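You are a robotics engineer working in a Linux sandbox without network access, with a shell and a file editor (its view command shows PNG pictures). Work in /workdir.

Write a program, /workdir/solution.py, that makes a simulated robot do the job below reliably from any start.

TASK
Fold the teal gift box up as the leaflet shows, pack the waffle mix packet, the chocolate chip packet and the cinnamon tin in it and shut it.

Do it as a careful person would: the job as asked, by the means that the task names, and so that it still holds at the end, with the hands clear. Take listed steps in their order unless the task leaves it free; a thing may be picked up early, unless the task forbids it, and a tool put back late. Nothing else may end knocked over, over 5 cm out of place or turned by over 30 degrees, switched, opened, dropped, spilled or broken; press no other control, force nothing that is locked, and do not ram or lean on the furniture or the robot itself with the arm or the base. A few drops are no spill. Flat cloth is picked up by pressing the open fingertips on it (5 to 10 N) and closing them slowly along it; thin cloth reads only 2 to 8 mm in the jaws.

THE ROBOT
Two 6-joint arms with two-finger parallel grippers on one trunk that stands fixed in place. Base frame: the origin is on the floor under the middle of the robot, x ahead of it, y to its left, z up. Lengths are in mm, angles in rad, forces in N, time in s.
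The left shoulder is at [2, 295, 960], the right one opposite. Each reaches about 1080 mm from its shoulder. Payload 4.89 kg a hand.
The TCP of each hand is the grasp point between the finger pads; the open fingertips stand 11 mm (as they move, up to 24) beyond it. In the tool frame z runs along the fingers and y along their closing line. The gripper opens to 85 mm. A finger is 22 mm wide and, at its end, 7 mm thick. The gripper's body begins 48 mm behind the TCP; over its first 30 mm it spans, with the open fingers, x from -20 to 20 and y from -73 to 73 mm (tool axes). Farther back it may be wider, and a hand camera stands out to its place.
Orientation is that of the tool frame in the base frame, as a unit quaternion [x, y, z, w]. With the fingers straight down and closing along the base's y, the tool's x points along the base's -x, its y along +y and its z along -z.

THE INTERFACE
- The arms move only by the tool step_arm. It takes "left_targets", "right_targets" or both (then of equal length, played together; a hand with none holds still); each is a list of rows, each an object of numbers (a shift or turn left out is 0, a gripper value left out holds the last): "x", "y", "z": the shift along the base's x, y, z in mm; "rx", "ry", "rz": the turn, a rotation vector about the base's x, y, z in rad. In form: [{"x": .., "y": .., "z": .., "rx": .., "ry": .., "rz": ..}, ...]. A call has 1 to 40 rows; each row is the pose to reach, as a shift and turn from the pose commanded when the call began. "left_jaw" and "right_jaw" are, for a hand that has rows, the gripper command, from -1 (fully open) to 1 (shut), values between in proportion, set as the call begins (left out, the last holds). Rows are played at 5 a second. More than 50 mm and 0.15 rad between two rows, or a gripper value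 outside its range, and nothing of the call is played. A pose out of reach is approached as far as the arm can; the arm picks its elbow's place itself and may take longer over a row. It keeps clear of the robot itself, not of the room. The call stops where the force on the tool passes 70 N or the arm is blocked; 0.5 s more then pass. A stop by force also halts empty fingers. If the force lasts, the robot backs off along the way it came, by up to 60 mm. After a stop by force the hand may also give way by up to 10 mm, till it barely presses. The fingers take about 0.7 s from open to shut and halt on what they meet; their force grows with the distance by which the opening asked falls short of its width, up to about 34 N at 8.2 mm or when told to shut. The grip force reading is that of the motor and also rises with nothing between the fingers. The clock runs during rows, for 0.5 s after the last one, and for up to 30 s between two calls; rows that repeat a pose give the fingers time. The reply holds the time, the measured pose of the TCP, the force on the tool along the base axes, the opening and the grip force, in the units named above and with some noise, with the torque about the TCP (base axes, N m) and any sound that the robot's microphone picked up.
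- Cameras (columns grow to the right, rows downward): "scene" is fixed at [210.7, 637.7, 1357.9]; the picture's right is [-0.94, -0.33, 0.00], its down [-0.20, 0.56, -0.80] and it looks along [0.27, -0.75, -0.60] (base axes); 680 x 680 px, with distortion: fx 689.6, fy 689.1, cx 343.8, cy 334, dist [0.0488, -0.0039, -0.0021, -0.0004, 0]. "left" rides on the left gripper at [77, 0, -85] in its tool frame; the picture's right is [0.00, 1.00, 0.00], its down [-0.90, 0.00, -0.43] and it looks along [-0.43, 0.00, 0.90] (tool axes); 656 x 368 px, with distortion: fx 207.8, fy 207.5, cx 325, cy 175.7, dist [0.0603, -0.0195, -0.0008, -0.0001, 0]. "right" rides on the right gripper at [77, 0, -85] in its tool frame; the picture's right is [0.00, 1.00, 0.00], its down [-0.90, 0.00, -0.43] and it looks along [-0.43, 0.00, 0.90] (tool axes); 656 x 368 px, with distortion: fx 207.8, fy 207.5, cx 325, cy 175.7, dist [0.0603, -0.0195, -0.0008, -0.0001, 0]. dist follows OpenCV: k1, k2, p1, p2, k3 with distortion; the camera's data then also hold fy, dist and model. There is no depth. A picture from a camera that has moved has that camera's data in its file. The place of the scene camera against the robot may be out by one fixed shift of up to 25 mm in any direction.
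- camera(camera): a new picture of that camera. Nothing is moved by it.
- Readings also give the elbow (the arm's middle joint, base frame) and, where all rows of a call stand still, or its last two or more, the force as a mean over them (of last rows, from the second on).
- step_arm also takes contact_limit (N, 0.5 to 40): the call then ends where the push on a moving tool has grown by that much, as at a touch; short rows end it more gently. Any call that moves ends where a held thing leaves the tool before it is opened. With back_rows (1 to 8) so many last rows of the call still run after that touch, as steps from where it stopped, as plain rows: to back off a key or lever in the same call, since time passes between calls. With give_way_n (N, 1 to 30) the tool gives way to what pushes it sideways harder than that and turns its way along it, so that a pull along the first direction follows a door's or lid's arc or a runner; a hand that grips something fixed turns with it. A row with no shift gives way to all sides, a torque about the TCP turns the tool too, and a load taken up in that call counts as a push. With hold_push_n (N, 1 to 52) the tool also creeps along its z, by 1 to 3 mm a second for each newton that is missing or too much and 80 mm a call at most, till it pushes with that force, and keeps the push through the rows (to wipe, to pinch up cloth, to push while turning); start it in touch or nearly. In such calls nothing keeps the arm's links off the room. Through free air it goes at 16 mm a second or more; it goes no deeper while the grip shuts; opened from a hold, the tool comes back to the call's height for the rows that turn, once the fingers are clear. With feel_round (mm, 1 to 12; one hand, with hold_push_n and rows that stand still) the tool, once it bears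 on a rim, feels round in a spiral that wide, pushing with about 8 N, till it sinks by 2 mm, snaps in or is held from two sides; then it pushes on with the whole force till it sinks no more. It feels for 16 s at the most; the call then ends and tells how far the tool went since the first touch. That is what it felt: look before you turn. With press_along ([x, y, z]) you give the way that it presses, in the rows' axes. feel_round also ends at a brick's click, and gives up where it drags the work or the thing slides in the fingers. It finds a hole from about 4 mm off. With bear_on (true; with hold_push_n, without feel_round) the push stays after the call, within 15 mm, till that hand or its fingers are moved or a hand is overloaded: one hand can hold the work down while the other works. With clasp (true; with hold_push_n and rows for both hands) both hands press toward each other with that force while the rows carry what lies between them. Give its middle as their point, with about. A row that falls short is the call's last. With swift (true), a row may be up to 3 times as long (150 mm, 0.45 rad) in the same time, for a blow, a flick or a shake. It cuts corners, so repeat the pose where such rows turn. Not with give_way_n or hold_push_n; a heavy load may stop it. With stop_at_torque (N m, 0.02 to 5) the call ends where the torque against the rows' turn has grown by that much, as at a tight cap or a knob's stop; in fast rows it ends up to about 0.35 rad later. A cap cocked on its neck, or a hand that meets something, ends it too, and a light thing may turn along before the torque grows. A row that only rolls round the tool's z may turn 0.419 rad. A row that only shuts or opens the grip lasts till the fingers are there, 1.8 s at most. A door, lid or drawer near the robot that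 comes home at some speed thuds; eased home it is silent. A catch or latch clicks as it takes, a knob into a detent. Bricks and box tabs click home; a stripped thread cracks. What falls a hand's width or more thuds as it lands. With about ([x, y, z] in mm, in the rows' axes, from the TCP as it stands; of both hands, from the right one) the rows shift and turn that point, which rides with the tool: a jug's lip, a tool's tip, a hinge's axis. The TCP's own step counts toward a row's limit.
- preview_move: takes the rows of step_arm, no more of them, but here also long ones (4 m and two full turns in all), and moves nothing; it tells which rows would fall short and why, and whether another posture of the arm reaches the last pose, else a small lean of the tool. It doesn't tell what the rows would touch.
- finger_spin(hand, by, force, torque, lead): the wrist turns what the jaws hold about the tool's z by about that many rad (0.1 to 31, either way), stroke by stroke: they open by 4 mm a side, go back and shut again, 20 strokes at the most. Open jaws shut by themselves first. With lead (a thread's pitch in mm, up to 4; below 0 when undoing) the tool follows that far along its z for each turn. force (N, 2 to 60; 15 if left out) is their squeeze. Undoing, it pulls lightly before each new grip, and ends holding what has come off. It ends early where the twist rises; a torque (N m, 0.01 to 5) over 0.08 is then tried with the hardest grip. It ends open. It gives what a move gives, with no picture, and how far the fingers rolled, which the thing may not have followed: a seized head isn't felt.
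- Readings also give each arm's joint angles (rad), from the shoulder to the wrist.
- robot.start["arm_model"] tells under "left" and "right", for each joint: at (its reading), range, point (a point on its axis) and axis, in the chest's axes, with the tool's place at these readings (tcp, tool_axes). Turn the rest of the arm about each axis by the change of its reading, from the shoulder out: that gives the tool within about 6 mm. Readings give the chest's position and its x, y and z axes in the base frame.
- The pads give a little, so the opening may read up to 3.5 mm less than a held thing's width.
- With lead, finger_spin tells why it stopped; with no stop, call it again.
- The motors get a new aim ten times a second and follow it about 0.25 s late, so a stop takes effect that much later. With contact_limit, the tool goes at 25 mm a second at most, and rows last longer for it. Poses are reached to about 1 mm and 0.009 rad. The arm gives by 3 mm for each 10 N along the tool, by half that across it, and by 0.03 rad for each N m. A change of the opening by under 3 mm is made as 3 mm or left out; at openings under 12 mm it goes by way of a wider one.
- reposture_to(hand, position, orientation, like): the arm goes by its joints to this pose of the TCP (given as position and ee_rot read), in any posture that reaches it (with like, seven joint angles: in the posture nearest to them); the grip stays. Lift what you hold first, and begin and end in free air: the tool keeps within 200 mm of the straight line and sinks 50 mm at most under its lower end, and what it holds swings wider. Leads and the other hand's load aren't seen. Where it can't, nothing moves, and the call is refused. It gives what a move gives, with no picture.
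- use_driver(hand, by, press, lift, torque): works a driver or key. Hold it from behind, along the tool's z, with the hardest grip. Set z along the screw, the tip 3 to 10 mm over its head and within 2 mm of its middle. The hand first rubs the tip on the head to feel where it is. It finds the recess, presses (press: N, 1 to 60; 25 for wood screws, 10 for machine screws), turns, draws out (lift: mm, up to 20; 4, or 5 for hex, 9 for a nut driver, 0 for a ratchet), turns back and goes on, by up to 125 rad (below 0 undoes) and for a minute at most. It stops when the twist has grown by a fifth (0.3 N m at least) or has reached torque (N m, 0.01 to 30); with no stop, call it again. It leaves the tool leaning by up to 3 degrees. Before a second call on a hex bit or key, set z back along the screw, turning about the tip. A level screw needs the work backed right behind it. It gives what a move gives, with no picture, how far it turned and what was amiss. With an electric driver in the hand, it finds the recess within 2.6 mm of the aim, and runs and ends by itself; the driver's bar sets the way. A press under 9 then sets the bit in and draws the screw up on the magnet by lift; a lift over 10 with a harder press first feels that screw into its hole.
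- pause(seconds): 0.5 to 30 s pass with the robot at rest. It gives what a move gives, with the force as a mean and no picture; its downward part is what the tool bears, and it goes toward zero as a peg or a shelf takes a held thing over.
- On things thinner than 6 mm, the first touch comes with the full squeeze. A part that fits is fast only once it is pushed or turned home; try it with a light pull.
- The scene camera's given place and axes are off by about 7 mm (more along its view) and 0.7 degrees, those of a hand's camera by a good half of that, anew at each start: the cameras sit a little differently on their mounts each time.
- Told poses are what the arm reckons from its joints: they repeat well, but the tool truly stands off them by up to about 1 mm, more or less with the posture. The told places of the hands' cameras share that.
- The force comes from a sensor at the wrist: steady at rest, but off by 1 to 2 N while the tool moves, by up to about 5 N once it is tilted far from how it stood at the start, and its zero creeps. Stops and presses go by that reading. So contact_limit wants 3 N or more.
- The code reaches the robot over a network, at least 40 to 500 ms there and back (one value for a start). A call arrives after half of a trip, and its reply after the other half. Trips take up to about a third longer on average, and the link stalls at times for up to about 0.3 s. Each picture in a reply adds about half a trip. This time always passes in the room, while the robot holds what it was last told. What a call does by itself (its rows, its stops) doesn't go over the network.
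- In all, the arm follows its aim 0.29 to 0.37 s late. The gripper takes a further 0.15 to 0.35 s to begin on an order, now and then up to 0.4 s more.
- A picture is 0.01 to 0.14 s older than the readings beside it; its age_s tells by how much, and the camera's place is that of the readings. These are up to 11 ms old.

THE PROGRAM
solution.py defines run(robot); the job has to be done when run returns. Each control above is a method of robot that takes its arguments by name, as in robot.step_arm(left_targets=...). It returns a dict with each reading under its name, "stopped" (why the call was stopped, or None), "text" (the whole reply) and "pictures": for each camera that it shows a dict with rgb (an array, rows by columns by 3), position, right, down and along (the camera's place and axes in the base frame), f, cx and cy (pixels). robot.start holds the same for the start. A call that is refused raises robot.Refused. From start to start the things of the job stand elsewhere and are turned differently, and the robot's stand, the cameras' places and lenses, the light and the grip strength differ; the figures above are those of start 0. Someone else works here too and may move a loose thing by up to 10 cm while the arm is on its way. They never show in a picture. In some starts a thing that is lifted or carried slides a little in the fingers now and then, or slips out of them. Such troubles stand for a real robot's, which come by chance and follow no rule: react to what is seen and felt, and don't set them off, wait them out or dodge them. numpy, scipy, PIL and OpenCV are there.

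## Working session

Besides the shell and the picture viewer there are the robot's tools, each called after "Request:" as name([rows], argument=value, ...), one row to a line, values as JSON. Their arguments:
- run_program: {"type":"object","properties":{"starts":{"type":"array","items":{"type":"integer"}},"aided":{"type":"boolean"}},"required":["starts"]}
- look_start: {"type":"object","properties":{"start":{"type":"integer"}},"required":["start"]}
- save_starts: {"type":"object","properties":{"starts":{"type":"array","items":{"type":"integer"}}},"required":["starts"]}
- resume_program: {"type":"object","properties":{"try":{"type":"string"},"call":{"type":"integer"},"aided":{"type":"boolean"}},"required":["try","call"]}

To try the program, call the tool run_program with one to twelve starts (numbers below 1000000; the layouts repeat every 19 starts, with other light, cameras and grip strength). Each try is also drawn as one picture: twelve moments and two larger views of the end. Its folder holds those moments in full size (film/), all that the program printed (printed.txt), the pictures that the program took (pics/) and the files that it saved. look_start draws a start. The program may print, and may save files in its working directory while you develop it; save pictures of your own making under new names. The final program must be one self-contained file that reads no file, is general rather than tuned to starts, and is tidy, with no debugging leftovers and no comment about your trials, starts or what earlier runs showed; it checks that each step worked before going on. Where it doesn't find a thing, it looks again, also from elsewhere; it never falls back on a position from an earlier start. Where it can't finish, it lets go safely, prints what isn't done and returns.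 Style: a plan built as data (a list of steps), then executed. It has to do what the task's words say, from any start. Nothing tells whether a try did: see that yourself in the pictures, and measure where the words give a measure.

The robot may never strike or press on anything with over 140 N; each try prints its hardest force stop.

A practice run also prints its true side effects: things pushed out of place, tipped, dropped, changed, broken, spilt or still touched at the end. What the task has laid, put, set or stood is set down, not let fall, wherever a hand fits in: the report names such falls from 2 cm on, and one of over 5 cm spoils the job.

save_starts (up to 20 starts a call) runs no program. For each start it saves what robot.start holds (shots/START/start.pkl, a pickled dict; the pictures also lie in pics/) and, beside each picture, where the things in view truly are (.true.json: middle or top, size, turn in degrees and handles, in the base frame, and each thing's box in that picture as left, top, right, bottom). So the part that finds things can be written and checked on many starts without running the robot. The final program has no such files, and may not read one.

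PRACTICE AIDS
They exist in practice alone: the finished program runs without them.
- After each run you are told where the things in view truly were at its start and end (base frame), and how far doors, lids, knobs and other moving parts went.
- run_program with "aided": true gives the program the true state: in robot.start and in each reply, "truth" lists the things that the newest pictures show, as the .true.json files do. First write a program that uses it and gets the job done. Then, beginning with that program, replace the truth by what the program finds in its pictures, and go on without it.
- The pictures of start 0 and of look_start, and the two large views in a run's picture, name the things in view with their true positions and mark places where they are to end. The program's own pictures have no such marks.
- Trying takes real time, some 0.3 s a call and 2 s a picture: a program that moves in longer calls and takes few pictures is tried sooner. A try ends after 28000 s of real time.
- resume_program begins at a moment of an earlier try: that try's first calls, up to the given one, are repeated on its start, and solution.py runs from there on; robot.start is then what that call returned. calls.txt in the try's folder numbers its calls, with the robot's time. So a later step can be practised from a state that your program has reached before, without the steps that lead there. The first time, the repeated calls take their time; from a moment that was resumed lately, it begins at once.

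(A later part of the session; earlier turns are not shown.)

View /workdir/tmp/m0.png

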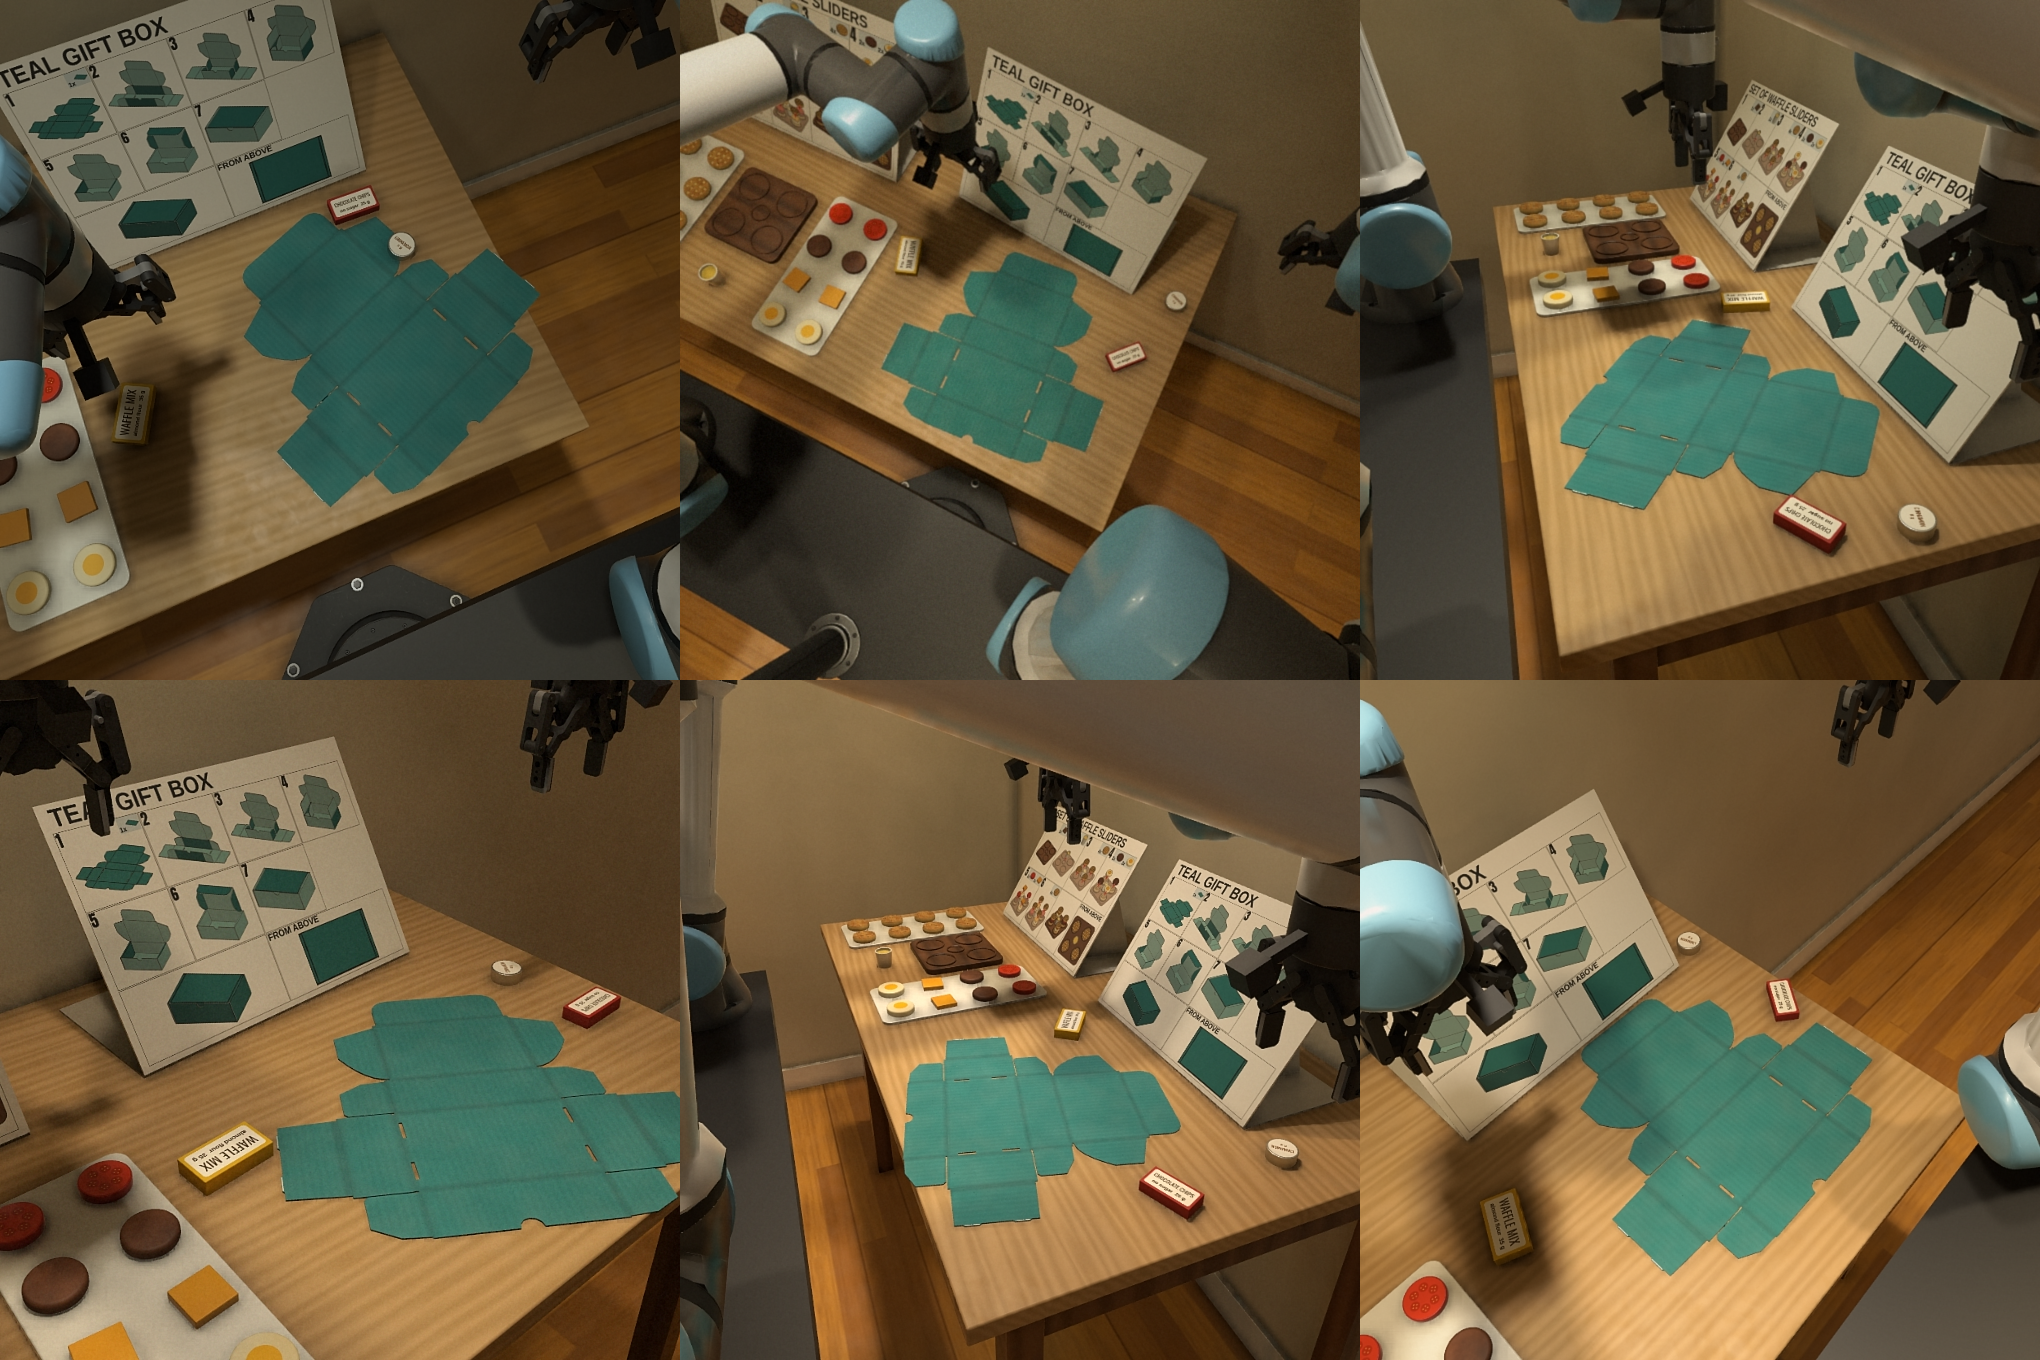

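View /workdir/tmp/m1.png

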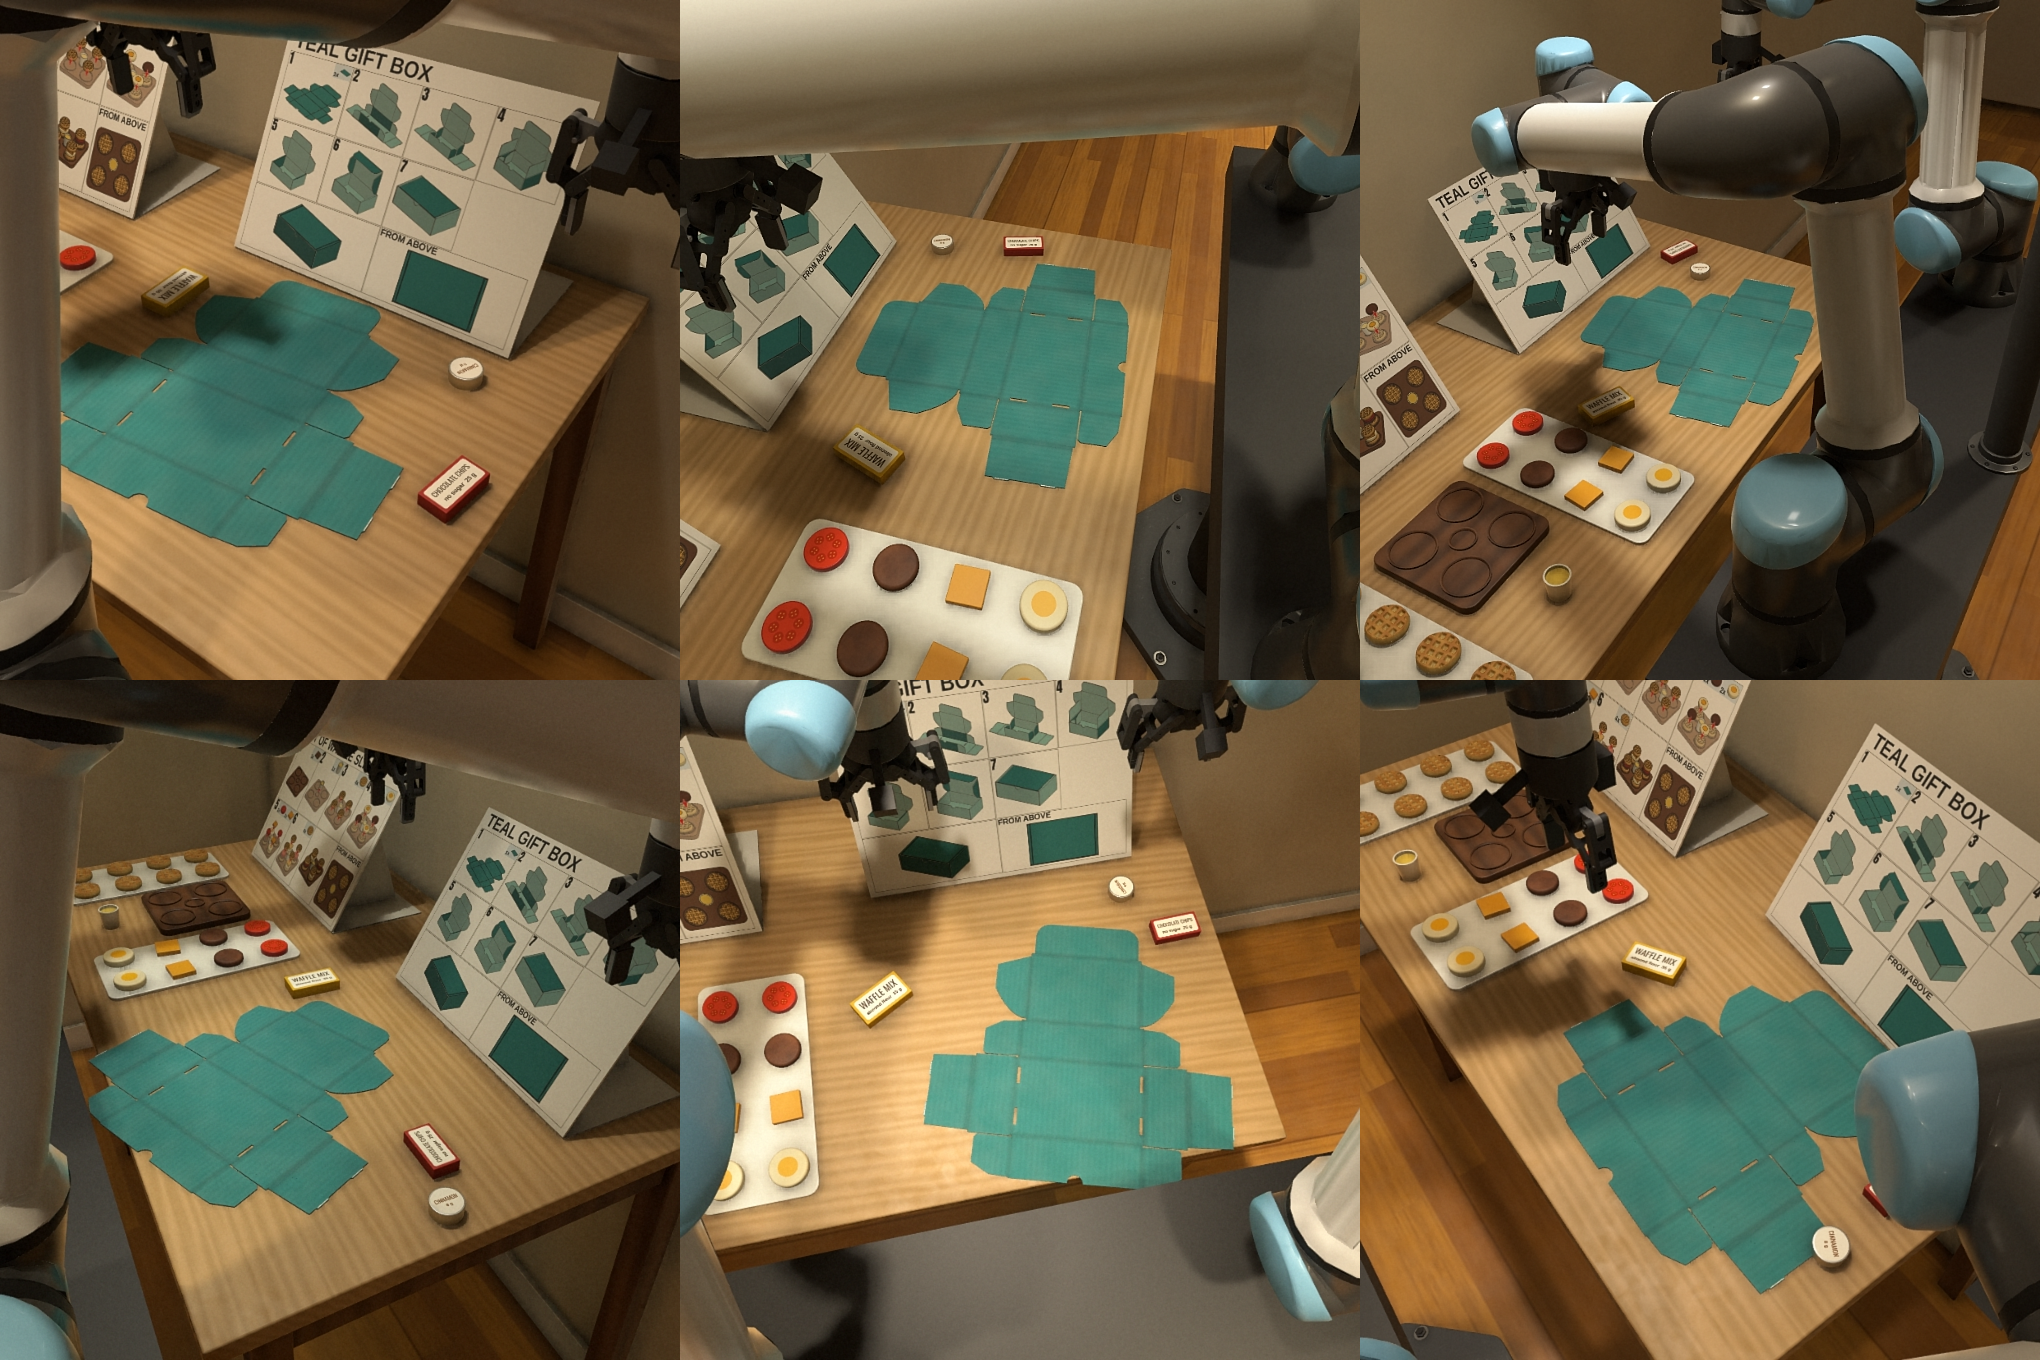

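View /workdir/tmp/m2.png

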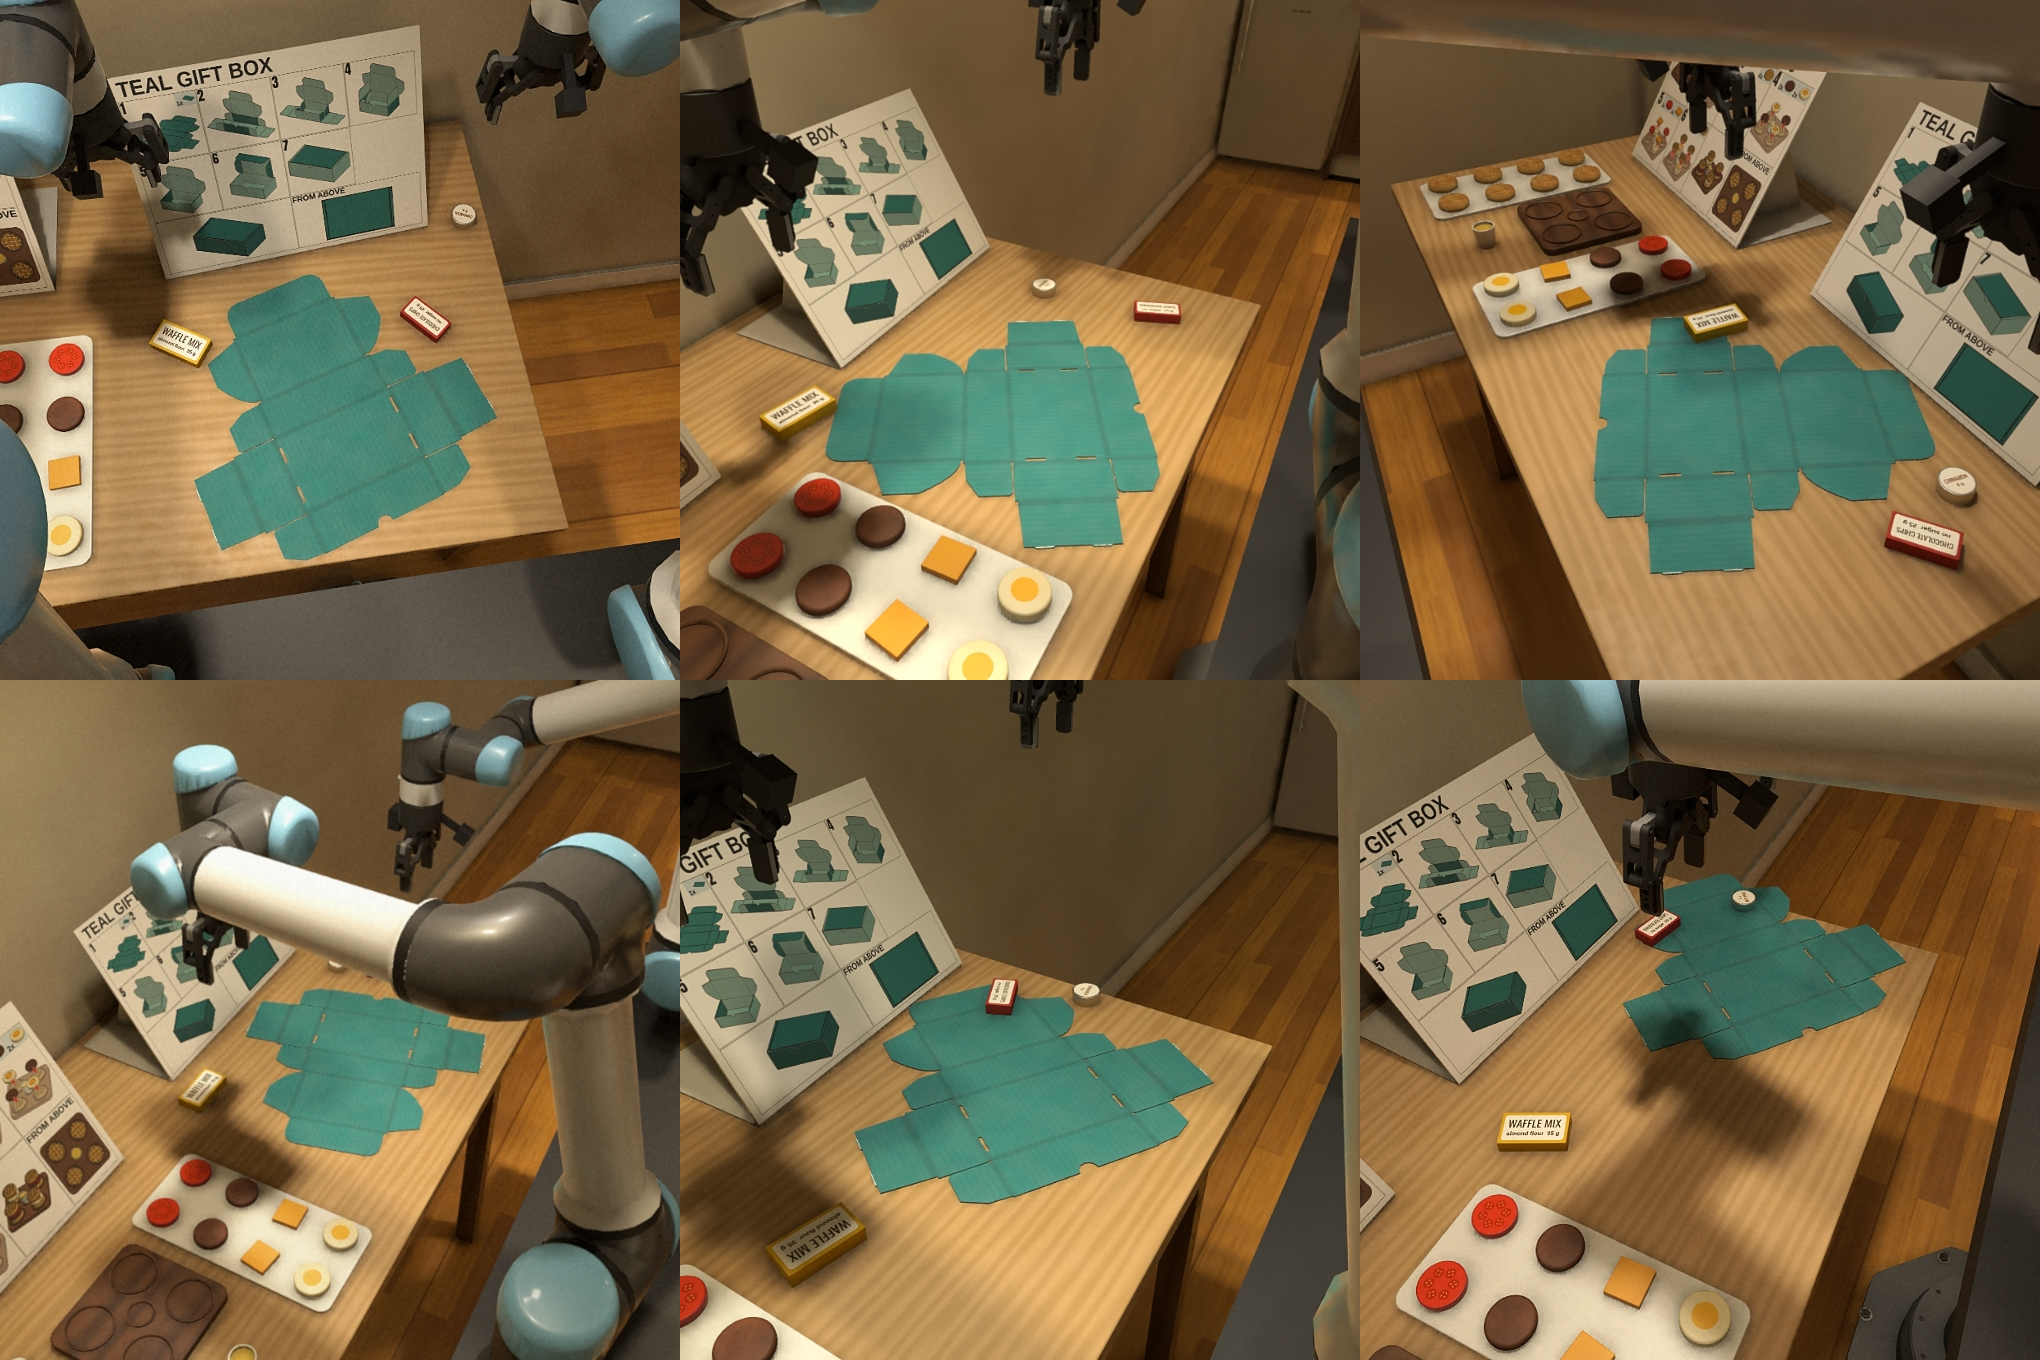

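```bash
cd /workdir; cat > tmp/parts.py <<'E'
import json,glob,numpy as np,collections
acc=collections.defaultdict(list)
for i in range(19):
    th={}
    for f in glob.glob(f'shots/{i}/pics/*.true.json'):
        for t in json.load(open(f))['things']: th[t['name']]=t
    b=th['teal gift box']
    # yaw from pivots
    a=np.radians(b['yaw']+90); c=np.array(b['centre'][:2])
    R=np.array([[np.cos(a),np.sin(a)],[-np.sin(a),np.cos(a)]])
    for n,t in th.items():
        if 'moves' in t:
            acc[n].append(np.r_[R@(np.array(t['centre'][:2])-c),R@(np.array(t['pivot'][:2])-c),R@np.array(t['axis'][:2]), R@(np.array(t['handles'][0][:2])-c) if 'handles' in t else [0,0],t['shut_open']])
np.set_printoptions(precision=1,suppress=True,linewidth=200)
for n,v in sorted(acc.items()): print(f'{n:36s}',len(v),np.mean(v,0))
E
python3 tmp/parts.py
cat > tmp/leaf.py <<'E'
import pickle,numpy as np,cv2,json
def proj(p,P):
    d=P-p['position']; x=d@p['right']; y=d@p['down']; z=d@p['along']
    x=x/z;y=y/z;k1,k2,p1,p2,k3=p['dist'];r=x*x+y*y;s=1+k1*r+k2*r*r+k3*r**3
    return np.stack([p['f']*(x*s+2*p1*x*y+p2*(r+2*x*x))+p['cx'],p['fy']*(y*s+p1*(r+2*y*y)+2*p2*x*y)+p['cy']],-1)
d=pickle.load(open('shots/7/start.pkl','rb'))
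im=d['pictures']['scene']['rgb'][30:360,220:620]
cv2.imwrite('tmp/l.png',cv2.resize(im[...,::-1],None,fx=3.5,fy=3.5,interpolation=cv2.INTER_CUBIC))
E
python3 tmp/leaf.py
```

```text
teal gift box back wall              5 [85.   0.1 55.6  0.2  0.  -1.   0.   0.  90.   0. ]
teal gift box front wall             1 [-84.6  -0.5 -55.8  -0.5  -0.    1.    0.    0.   90.    0. ]
teal gift box left back ear          13 [ 83.3 113.   85.3  88.5   1.    0.   79.4 132.4  90.    0. ]
teal gift box left front ear         6 [-83.3 113.1 -85.7  88.5   1.    0.  -79.5 132.3  90.    0. ]
teal gift box left inner wall        14 [ -0.2 181.9  -0.1 153.5   1.    0.   -0.2 203.   90.    0. ]
teal gift box left lid wing          15 [170.5 104.2 167.8  82.6   1.    0.  182.2 124.6  90.    0. ]
teal gift box left outer wall        9 [ -0.1 120.   -0.2  90.8   1.    0.    0.    0.   90.    0. ]
teal gift box left wall top          10 [  0.  151.1  -0.2 148.7   1.    0.    0.    0.   90.    0. ]
teal gift box lid                    12 [168.9  -0.1 113.9  -0.1   0.   -1.    0.    0.   90.    0. ]
teal gift box right back ear         9 [  83.7 -112.8   85.5  -88.4   -1.    -0.    79.7 -132.3   90.     0. ]
teal gift box right front ear        2 [ -82.5 -113.4  -85.   -89.1   -1.    -0.   -78.8 -133.    90.     0. ]
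teal gift box right inner wall       6 [   0.4 -182.1    0.3 -153.4   -1.    -0.     0.8 -203.1   90.     0. ]
teal gift box right lid wing         10 [ 170.6 -104.   168.1  -82.1   -1.    -0.   182.2 -124.    90.     0. ]
teal gift box right outer wall       5 [   0.3 -120.1    0.4  -91.1   -1.    -0.     0.     0.    90.     0. ]
teal gift box right wall top         5 [   0.7 -151.4    0.5 -148.7   -1.    -0.     0.     0.    90.     0. ]
teal gift box tuck flap              12 [249.6  -0.  223.6   0.1   0.   -1.  267.7   0.3  90.    0. ]
```

View /workdir/tmp/l.png

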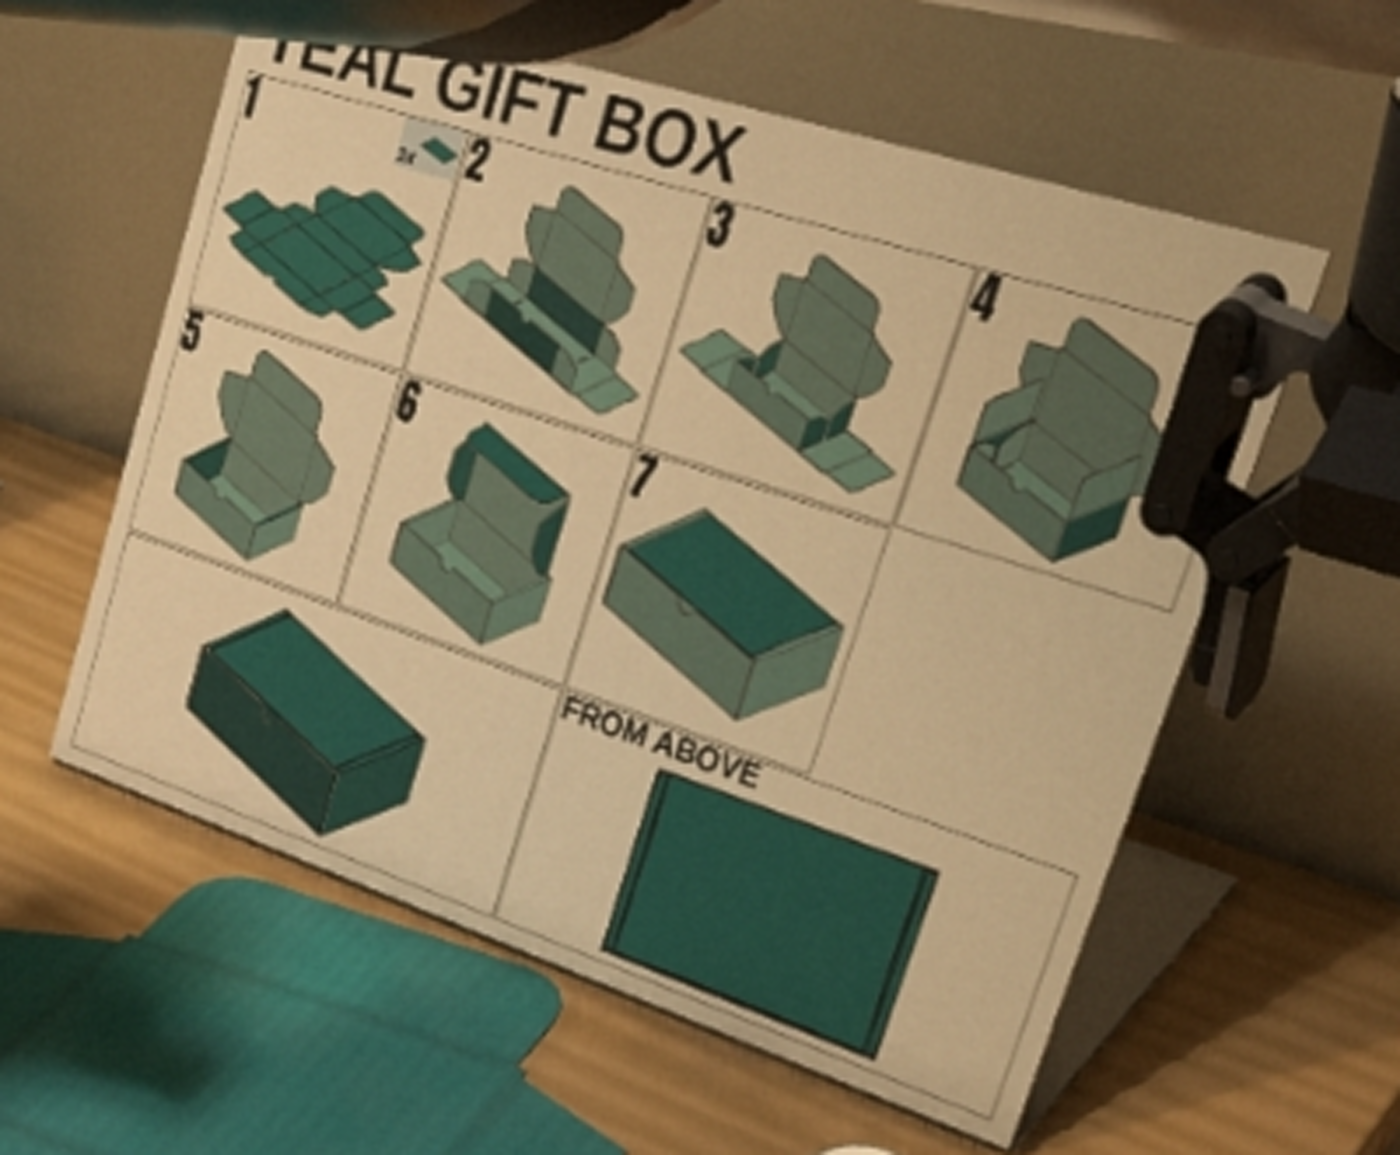

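```bash
cd /workdir; mkdir -p dev
cat > dev/xlib.py <<'E'
import numpy as np, cv2, pickle, time
from scipy.spatial.transform import Rotation as Rot
np.set_printoptions(precision=1,suppress=True,linewidth=200)
def A(*a): return np.array(a,float)
def Rz(a): return Rot.from_euler('z',a,degrees=True).as_matrix()
def Ry(a): return Rot.from_euler('y',a,degrees=True).as_matrix()
def Rx(a): return Rot.from_euler('x',a,degrees=True).as_matrix()
DOWN=np.diag([-1.,1,-1])
class X:
    def __init__(s,robot):
        s.r=robot; s.last=robot.start; s.cmd={}; s.th={}
        for h in('left','right'): s.sync(h)
        s.take(robot.start); s.n=0
    def take(s,o):
        if 'left_position' in o: s.last=o
        t=o.get('truth')
        if t:
            if isinstance(t,dict): t=t.get('things',t)
            s.fresh={x['name'].replace('teal gift box ',''):x for x in t}
            s.th.update(s.fresh)
    def pose(s,h): return np.array(s.last[h+'_position'],float),Rot.from_quat(s.last[h+'_ee_rot']).as_matrix()
    def F(s,h): return np.array(s.last[h+'_ft_force'],float)
    def sync(s,h):
        p,R=s.pose(h); f=R.T@s.F(h); s.cmd[h]=(p-R@(f*A(.15,.15,.3))*(np.linalg.norm(f)>2.5),R)
    def rows(s,paths,**kw):
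        n=max(len(v) for v in paths.values())
        for i0 in range(0,n,40):
            a={}
            for h,P in paths.items():
                p0,R0=s.cmd[h]; P=list(P)+[P[-1]]*(n-len(P)); rr=[]
                for p,R in P[i0:i0+40]:
                    d=p-p0; w=Rot.from_matrix(R@R0.T).as_rotvec()
                    rr.append(dict(x=float(d[0]),y=float(d[1]),z=float(d[2]),rx=float(w[0]),ry=float(w[1]),rz=float(w[2])))
                a[h+'_targets']=rr; s.cmd[h]=P[i0:i0+40][-1]
            o=s.r.step_arm(**a,**kw); s.take(o); s.n+=1
            extra=[l for l in o['text'].split('\n') if not l.startswith(('clock','left_','right_','chest'))]
            if extra: print('  #',s.n,' | '.join(extra)[:300])
            if o['stopped'] or 'hold_push_n' in kw or 'give_way_n' in kw:
                for h in paths: s.sync(h)
            if o['stopped']: return o
        return o
    def line(s,a,b,step=40,rot=.13):
        w=Rot.from_matrix(b[1]@a[1].T).as_rotvec()
        n=int(max(1,np.ceil(np.linalg.norm(b[0]-a[0])/step),np.ceil(np.linalg.norm(w)/rot)))
        return [(a[0]+(b[0]-a[0])*k/n,Rot.from_rotvec(w*k/n).as_matrix()@a[1]) for k in range(1,n+1)]
    def via(s,h,*pts,step=40):
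        c=s.cmd[h]; P=[]
        for q in pts:
            if not isinstance(q,tuple): q=(q,c[1])
            P+=s.line(c,q,step); c=q
        return P
    def go(s,h,*pts,step=40,jaw=None,**kw):
        if jaw is not None: kw[h+'_jaw']=jaw
        return s.rows({h:s.via(h,*pts,step=step)},**kw)
    def jaw(s,h,j,n=1): return s.rows({h:[s.cmd[h]]*n},**{h+'_jaw':j})
    def cam(s,c,name=None):
        o=s.r.camera(camera=c); s.take(o); p=o['pictures'][c]
        if name: pickle.dump(dict(p,truth=o.get('truth'),readings={k:v for k,v in s.last.items() if k not in('pictures',)}),open(name+'.pkl','wb'))
        return p
    def angles(s): return ' '.join(f"{''.join(w[0] for w in n.split())}={t['now']:.0f}" for n,t in sorted(s.fresh.items()) if 'now' in t)
    def frame(s):
        b=s.th['teal gift box']; s.o=A(b['centre'][0],b['centre'][1],740); s.B=Rz(b['yaw']+90)
    def W(s,u,v,z): return s.o+s.B@A(u,v,z)
    def loc(s,h): return s.B.T@(s.pose(h)[0]-s.o)
    def Fl(s,h): return s.B.T@s.F(h)
    def say(s,t,h=None):
        print(f"[{s.n}] t={s.last['clock']:.1f} {t}",*( [h,s.loc(h),'F',s.Fl(h),'gap',s.last[h+'_finger_gap']] if h else []))
E
cat > dev/e1.py <<'E'
def run(robot):
    x=X(robot); print(type(robot.start.get('truth')), [a for a in dir(robot) if not a.startswith('_')])
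    x.cam('scene'); x.frame()
    t=time.time()
    o=x.go('right',A(520,-400,1000),jaw=1)
    print(o.keys(),o['text'],list(o.get('pictures',{})),time.time()-t)
    D=x.B@Ry(25)@DOWN
    for k,(u,v) in enumerate([(0,0),(-60,110),(20,150),(100,100),(160,60),(160,-60),(20,-150)]):
        R=x.B@Ry(25)@DOWN
        cam=x.W(u,v,170)
        x.go('left',(cam-R@A(77,0,-85),R),jaw=-1); x.cam('left',f'top{k}')
    x.go('left',(x.W(0,150,200),x.B@DOWN),jaw=1)
    x.go('left',x.W(0,60,50))
    o=x.go('left',x.W(0,60,10),contact_limit=4,step=2); x.say('touch card','left')
    o=x.r.pause(seconds=0.5); x.take(o); x.say('pause','left'); print(o['text'])
    x.go('left',x.W(0,60,60)); x.say('up','left')
    x.go('left',x.W(-90,170,50))
    o=x.go('left',x.W(-90,170,10),contact_limit=4,step=2); x.say('touch table','left')
    x.go('left',x.W(-90,170,60)); x.say('up','left')
    # look at the left gripper with the right camera
    x.go('left',(x.W(0,100,200),x.B@DOWN))
    R=x.B@Rz(90)@Ry(-60)@DOWN
    cam=x.W(0,-130,280)
    x.go('right',(cam-R@A(77,0,-85),R),jaw=-1); x.cam('right','g0')
    x.go('left',(x.W(0,100,200),x.B@Rz(-90)@DOWN)); x.cam('right','g1')
    x.jaw('left',-1,3); x.cam('right','g2')
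    x.cam('scene')
E
cat dev/xlib.py dev/e1.py > solution.py; python3 -c "import mujoco" ; python3 -c "import matplotlib"; which gcc g++ cc
```

```text
Traceback (most recent call last):
  File "<string>", line 1, in <module>
    import matplotlib
ModuleNotFoundError: No module named 'matplotlib'
which: no gcc in (/usr/local/sbin:/usr/local/bin:/usr/sbin:/usr/bin:/sbin:/bin)
which: no g++ in (/usr/local/sbin:/usr/local/bin:/usr/sbin:/usr/bin:/sbin:/bin)
which: no cc in (/usr/local/sbin:/usr/local/bin:/usr/sbin:/usr/bin:/sbin:/bin)
```

Request:
run_program(starts=[2], aided=true)

```text
start 2: the program ran to its end; ended at 43 s after 32 calls; force stops 0; side effects: none; picture: runs/002_start2/film.png
truly, at the start (base frame, mm): teal gift box middle [397.0, -23.0, 741.0], turned -86.0 degrees; waffle mix packet middle [560.0, 249.0, 749.0], turned -160.0 degrees; teal gift box inside top [401.0, -23.0, 742.0], turned -86.0 degrees; chocolate chip packet middle [558.0, -232.0, 748.0], turned -42.0 degrees; cinnamon tin middle [704.0, -275.0, 748.0], turned -114.0 degrees; gift box leaflet middle [801.0, 7.0, 873.0], turned -96.0 degrees; teal gift box left lid wing middle [559.0, 92.0, 741.0], turned to 0.0 degrees (shut 90.0, open 0.0); teal gift box tuck flap middle [646.0, -6.0, 741.0], turned to -0.0 degrees (shut 90.0, open 0.0); teal gift box lid middle [565.0, -12.0, 741.0], turned to -0.0 degrees (shut 90.0, open 0.0); teal gift box left back ear middle [472.0, 95.0, 741.0], turned to 0.0 degrees (shut 90.0, open 0.0); tomato slice middle [580.0, 340.0, 752.0], turned -87.0 degrees; sausage patty middle [498.0, 341.0, 753.0], turned -87.0 degrees; teal gift box back wall middle [481.0, -17.0, 741.0], turned to -0.0 degrees (shut 90.0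, open 0.0); teal gift box left wall top middle [386.0, 128.0, 741.0], turned to 0.0 degrees (shut 90.0, open 0.0); teal gift box left inner wall middle [384.0, 158.0, 741.0], turned to 0.0 degrees (shut 90.0, open 0.0); teal gift box left outer wall middle [388.0, 96.0, 741.0], turned to -0.0 degrees (shut 90.0, open 0.0)
truly, at the end (base frame, mm): teal gift box middle [397.0, -23.0, 741.0], turned -86.0 degrees; waffle mix packet middle [560.0, 249.0, 749.0], turned -160.0 degrees; teal gift box inside top [401.0, -23.0, 742.0], turned -86.0 degrees; chocolate chip packet middle [558.0, -232.0, 748.0], turned -42.0 degrees; cinnamon tin middle [704.0, -275.0, 748.0], turned -114.0 degrees; teal gift box left outer wall middle [388.0, 96.0, 741.0], turned to -0.0 degrees (shut 90.0, open 0.0); teal gift box left wall top middle [386.0, 128.0, 741.0], turned to -0.0 degrees (shut 90.0, open 0.0); teal gift box left inner wall middle [384.0, 158.0, 741.0], turned to -0.0 degrees (shut 90.0, open 0.0); teal gift box left front ear middle [306.0, 84.0, 741.0], turned to -0.0 degrees (shut 90.0, open 0.0); teal gift box left back ear middle [472.0, 95.0, 741.0], turned to 0.0 degrees (shut 90.0, open 0.0); teal gift box front wall middle [312.0, -29.0, 741.0], turned to -0.0 degrees (shut 90.0, open 0.0); teal gift box back wall middle [481.0, -17.0, 741.0], turned to -0.0 degrees (shut 90.0, open 0.0); teal gift box left lid wing middle [559.0, 92.0, 741.0], turned to 0.0 degrees (shut 90.0, open 0.0); teal gift box lid middle [565.0, -12.0, 741.0], turned to 0.0 degrees (shut 90.0, open 0.0); teal gift box right outer wall middle [405.0, -143.0, 741.0], turned to -0.0 degrees (shut 90.0, open 0.0); teal gift box right front ear middle [321.0, -142.0, 741.0], turned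 to -0.0 degrees (shut 90.0, open 0.0)
truly, parts that move: teal gift box left lid wing turns from 90 (shut) to 0 (open) degrees: 0 at the start, 0 to 0 on the way, 0 at the end; teal gift box tuck flap turns from 90 (shut) to 0 (open) degrees: -0 at the start, -0 to -0 on the way, -0 at the end; teal gift box lid turns from 90 (shut) to 0 (open) degrees: -0 at the start, -0 to -0 on the way, 0 at the end; teal gift box left back ear turns from 90 (shut) to 0 (open) degrees: 0 at the start, 0 to 0 on the way, 0 at the end; teal gift box back wall turns from 90 (shut) to 0 (open) degrees: -0 at the start, -0 to -0 on the way, -0 at the end; teal gift box left wall top turns from 90 (shut) to 0 (open) degrees: 0 at the start, 0 to 0 on the way, -0 at the end; teal gift box left inner wall turns from 90 (shut) to 0 (open) degrees: 0 at the start, 0 to 0 on the way, -0 at the end; teal gift box left outer wall turns from 90 (shut) to 0 (open) degrees: -0 at the start, -0 to -0 on the way, -0 at the end
left joints allow a turn about the tool's z of: [3.316, -2.618]
  # 6 left joints allow a turn about the tool's z of: [3.316, -2.618]
  # 7 left joints allow a turn about the tool's z of: [3.491, -2.443]
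  # 8 left joints allow a turn about the tool's z of: [3.665, -2.269]
  # 9 left joints allow a turn about the tool's z of: [3.491, -2.443]
  # 10 left joints allow a turn about the tool's z of: [3.665, -2.269]
  # 11 left joints allow a turn about the tool's z of: [3.665, -2.269] | stopped in row 15 (left hand): the force on the tool changed by as much as was asked; the commanded pose now lies on the row's line, as far along as the tool got
[11] t=22.4 touch card left [ 0.3 59.8 25.8] F [0.1 0.1 1.5] gap 0.0
[11] t=23.5 pause left [ 0.3 59.8 25.8] F [-0.1  0.1  1.4] gap 0.0
clock: 23.5
left_position: [393.1, 36.7, 765.8]
left_ee_rot: [-0.036, 0.999, 0.0, -0.001]
left_ft_force: [-0.1, 0.1, 1.4]
left_mean force: [0.0, 0.27, 1.1]
left_ft_torque: [-0.01, -0.04, -0.01]
left_finger_gap: 0.0
left_gripper_force: 18.2
left_joint angles: [0.588, 0.452, 0.0, 2.142, 2.59, 1.569, 0.661]
left_elbow: [210.0, 311.0, 1341.8]
right_position: [519.8, -400.1, 1000.1]
right_ee_rot: [0.0, 1.0, 0.001, 0.001]
right_ft_force: [0.4, 0.0, 0.3]
right_mean force: [0.31, -0.22, 0.06]
right_ft_torque: [0.0, 0.06, 0.01]
right_finger_gap: 0.0
right_gripper_force: 22.3
right_joint angles: [-0.253, -0.059, 0.0, 2.002, 1.944, 1.569, -0.253]
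right_elbow: [36.9, -407.2, 1384.0]
chest position: [-0.1, 0.1, 960.0]
chest axes: [[1.0, 0.0, 0.0], [0.0, 1.0, 0.0], [0.0, 0.0, 1.0]]
  # 12 left joints allow a turn about the tool's z of: [3.665, -2.269]
[12] t=24.5 up left [-0.3 60.7 60.2] F [-0.2 -0.1 -0.4] gap 0.0
  # 13 left joints allow a turn about the tool's z of: [3.491, -2.443]
  # 14 left joints allow a turn about the tool's z of: [3.491, -2.443] | stopped in row 16 (left hand): the force on the tool changed by as much as was asked; the commanded pose now lies on the row's line, as far along as the tool got
[14] t=29.8 touch table left [-90.4 170.2  24. ] F [ 0.2 -0.1  0.9] gap 0.0
  # 15 left joints allow a turn about the tool's z of: [3.491, -2.443]
[15] t=30.8 up left [-90.5 170.5  60.3] F [0.  0.1 0. ] gap 0.0
  # 16 left joints allow a turn about the tool's z of: [3.491, -2.443]
  # 17 right joints allow a turn about the tool's z of: [4.538, -1.396]
  # 18 left joints allow a turn about the tool's z of: [1.92, -4.014]
  # 19 left joints allow a turn about the tool's z of: [1.92, -4.014]
```

```bash
cd /workdir; python3 -c "import mujoco; print(mujoco.__version__)"; ls runs/002_start2 runs/002_start2/pics; head -c 1200 runs/002_start2/printed.txt | cut -c1-400 | head -8; cd runs/002_start2; python3 -c "
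import pickle,cv2,numpy as np
ims=[pickle.load(open(f'{n}.pkl','rb'))['rgb'] for n in ['top0','top3','g0','g1','g2','top1']]
M=np.vstack([np.hstack(ims[i:i+2]) for i in (0,2,4)])
cv2.imwrite('/workdir/tmp/v.png',M[...,::-1])
"
```

```text
3.10.0
runs/002_start2:
calls.txt
film
film.png
g0.pkl
g1.pkl
g2.pkl
pics
printed.txt
solution.py
top0.pkl
top1.pkl
top2.pkl
top3.pkl
top4.pkl
top5.pkl
top6.pkl

runs/002_start2/pics:
000_left.json
000_left.png
000_right.json
000_right.png
000_scene.json
000_scene.png
001_scene.json
001_scene.png
004_left.json
004_left.png
007_left.json
007_left.png
009_left.json
009_left.png
011_left.json
011_left.png
013_left.json
013_left.png
016_left.json
016_left.png
018_left.json
018_left.png
033_right.json
033_right.png
035_right.json
035_right.png
038_right.json
038_right.png
039_scene.json
039_scene.png
<class 'list'> ['Refused', 'start']
  # 1 right joints allow a turn about the tool's z of: [3.316, -2.793]
dict_keys(['stopped', 'text', 'clock', 'left_position', 'left_ee_rot', 'left_ft_force', 'left_ft_torque', 'left_finger_gap', 'left_gripper_force', 'left_joint angles', 'left_elbow', 'right_position', 'right_ee_rot', 'right_ft_force', 'right_ft_torque', 'right_finger_gap', 'right_gripper_force', 'right_joint angles', 'right_elbow', "right joints allow a turn about the tool's z of", 'chest position'
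left_position: [653.9, 147.8, 975.6]
left_ee_rot: [0.0, 1.0, 0.0, 0.0]
left_ft_force: [-0.1, 0.4, 0.1]
left_ft_torque: [-0.05, -0.02, -0.01]
left_finger_gap: 85.3
```

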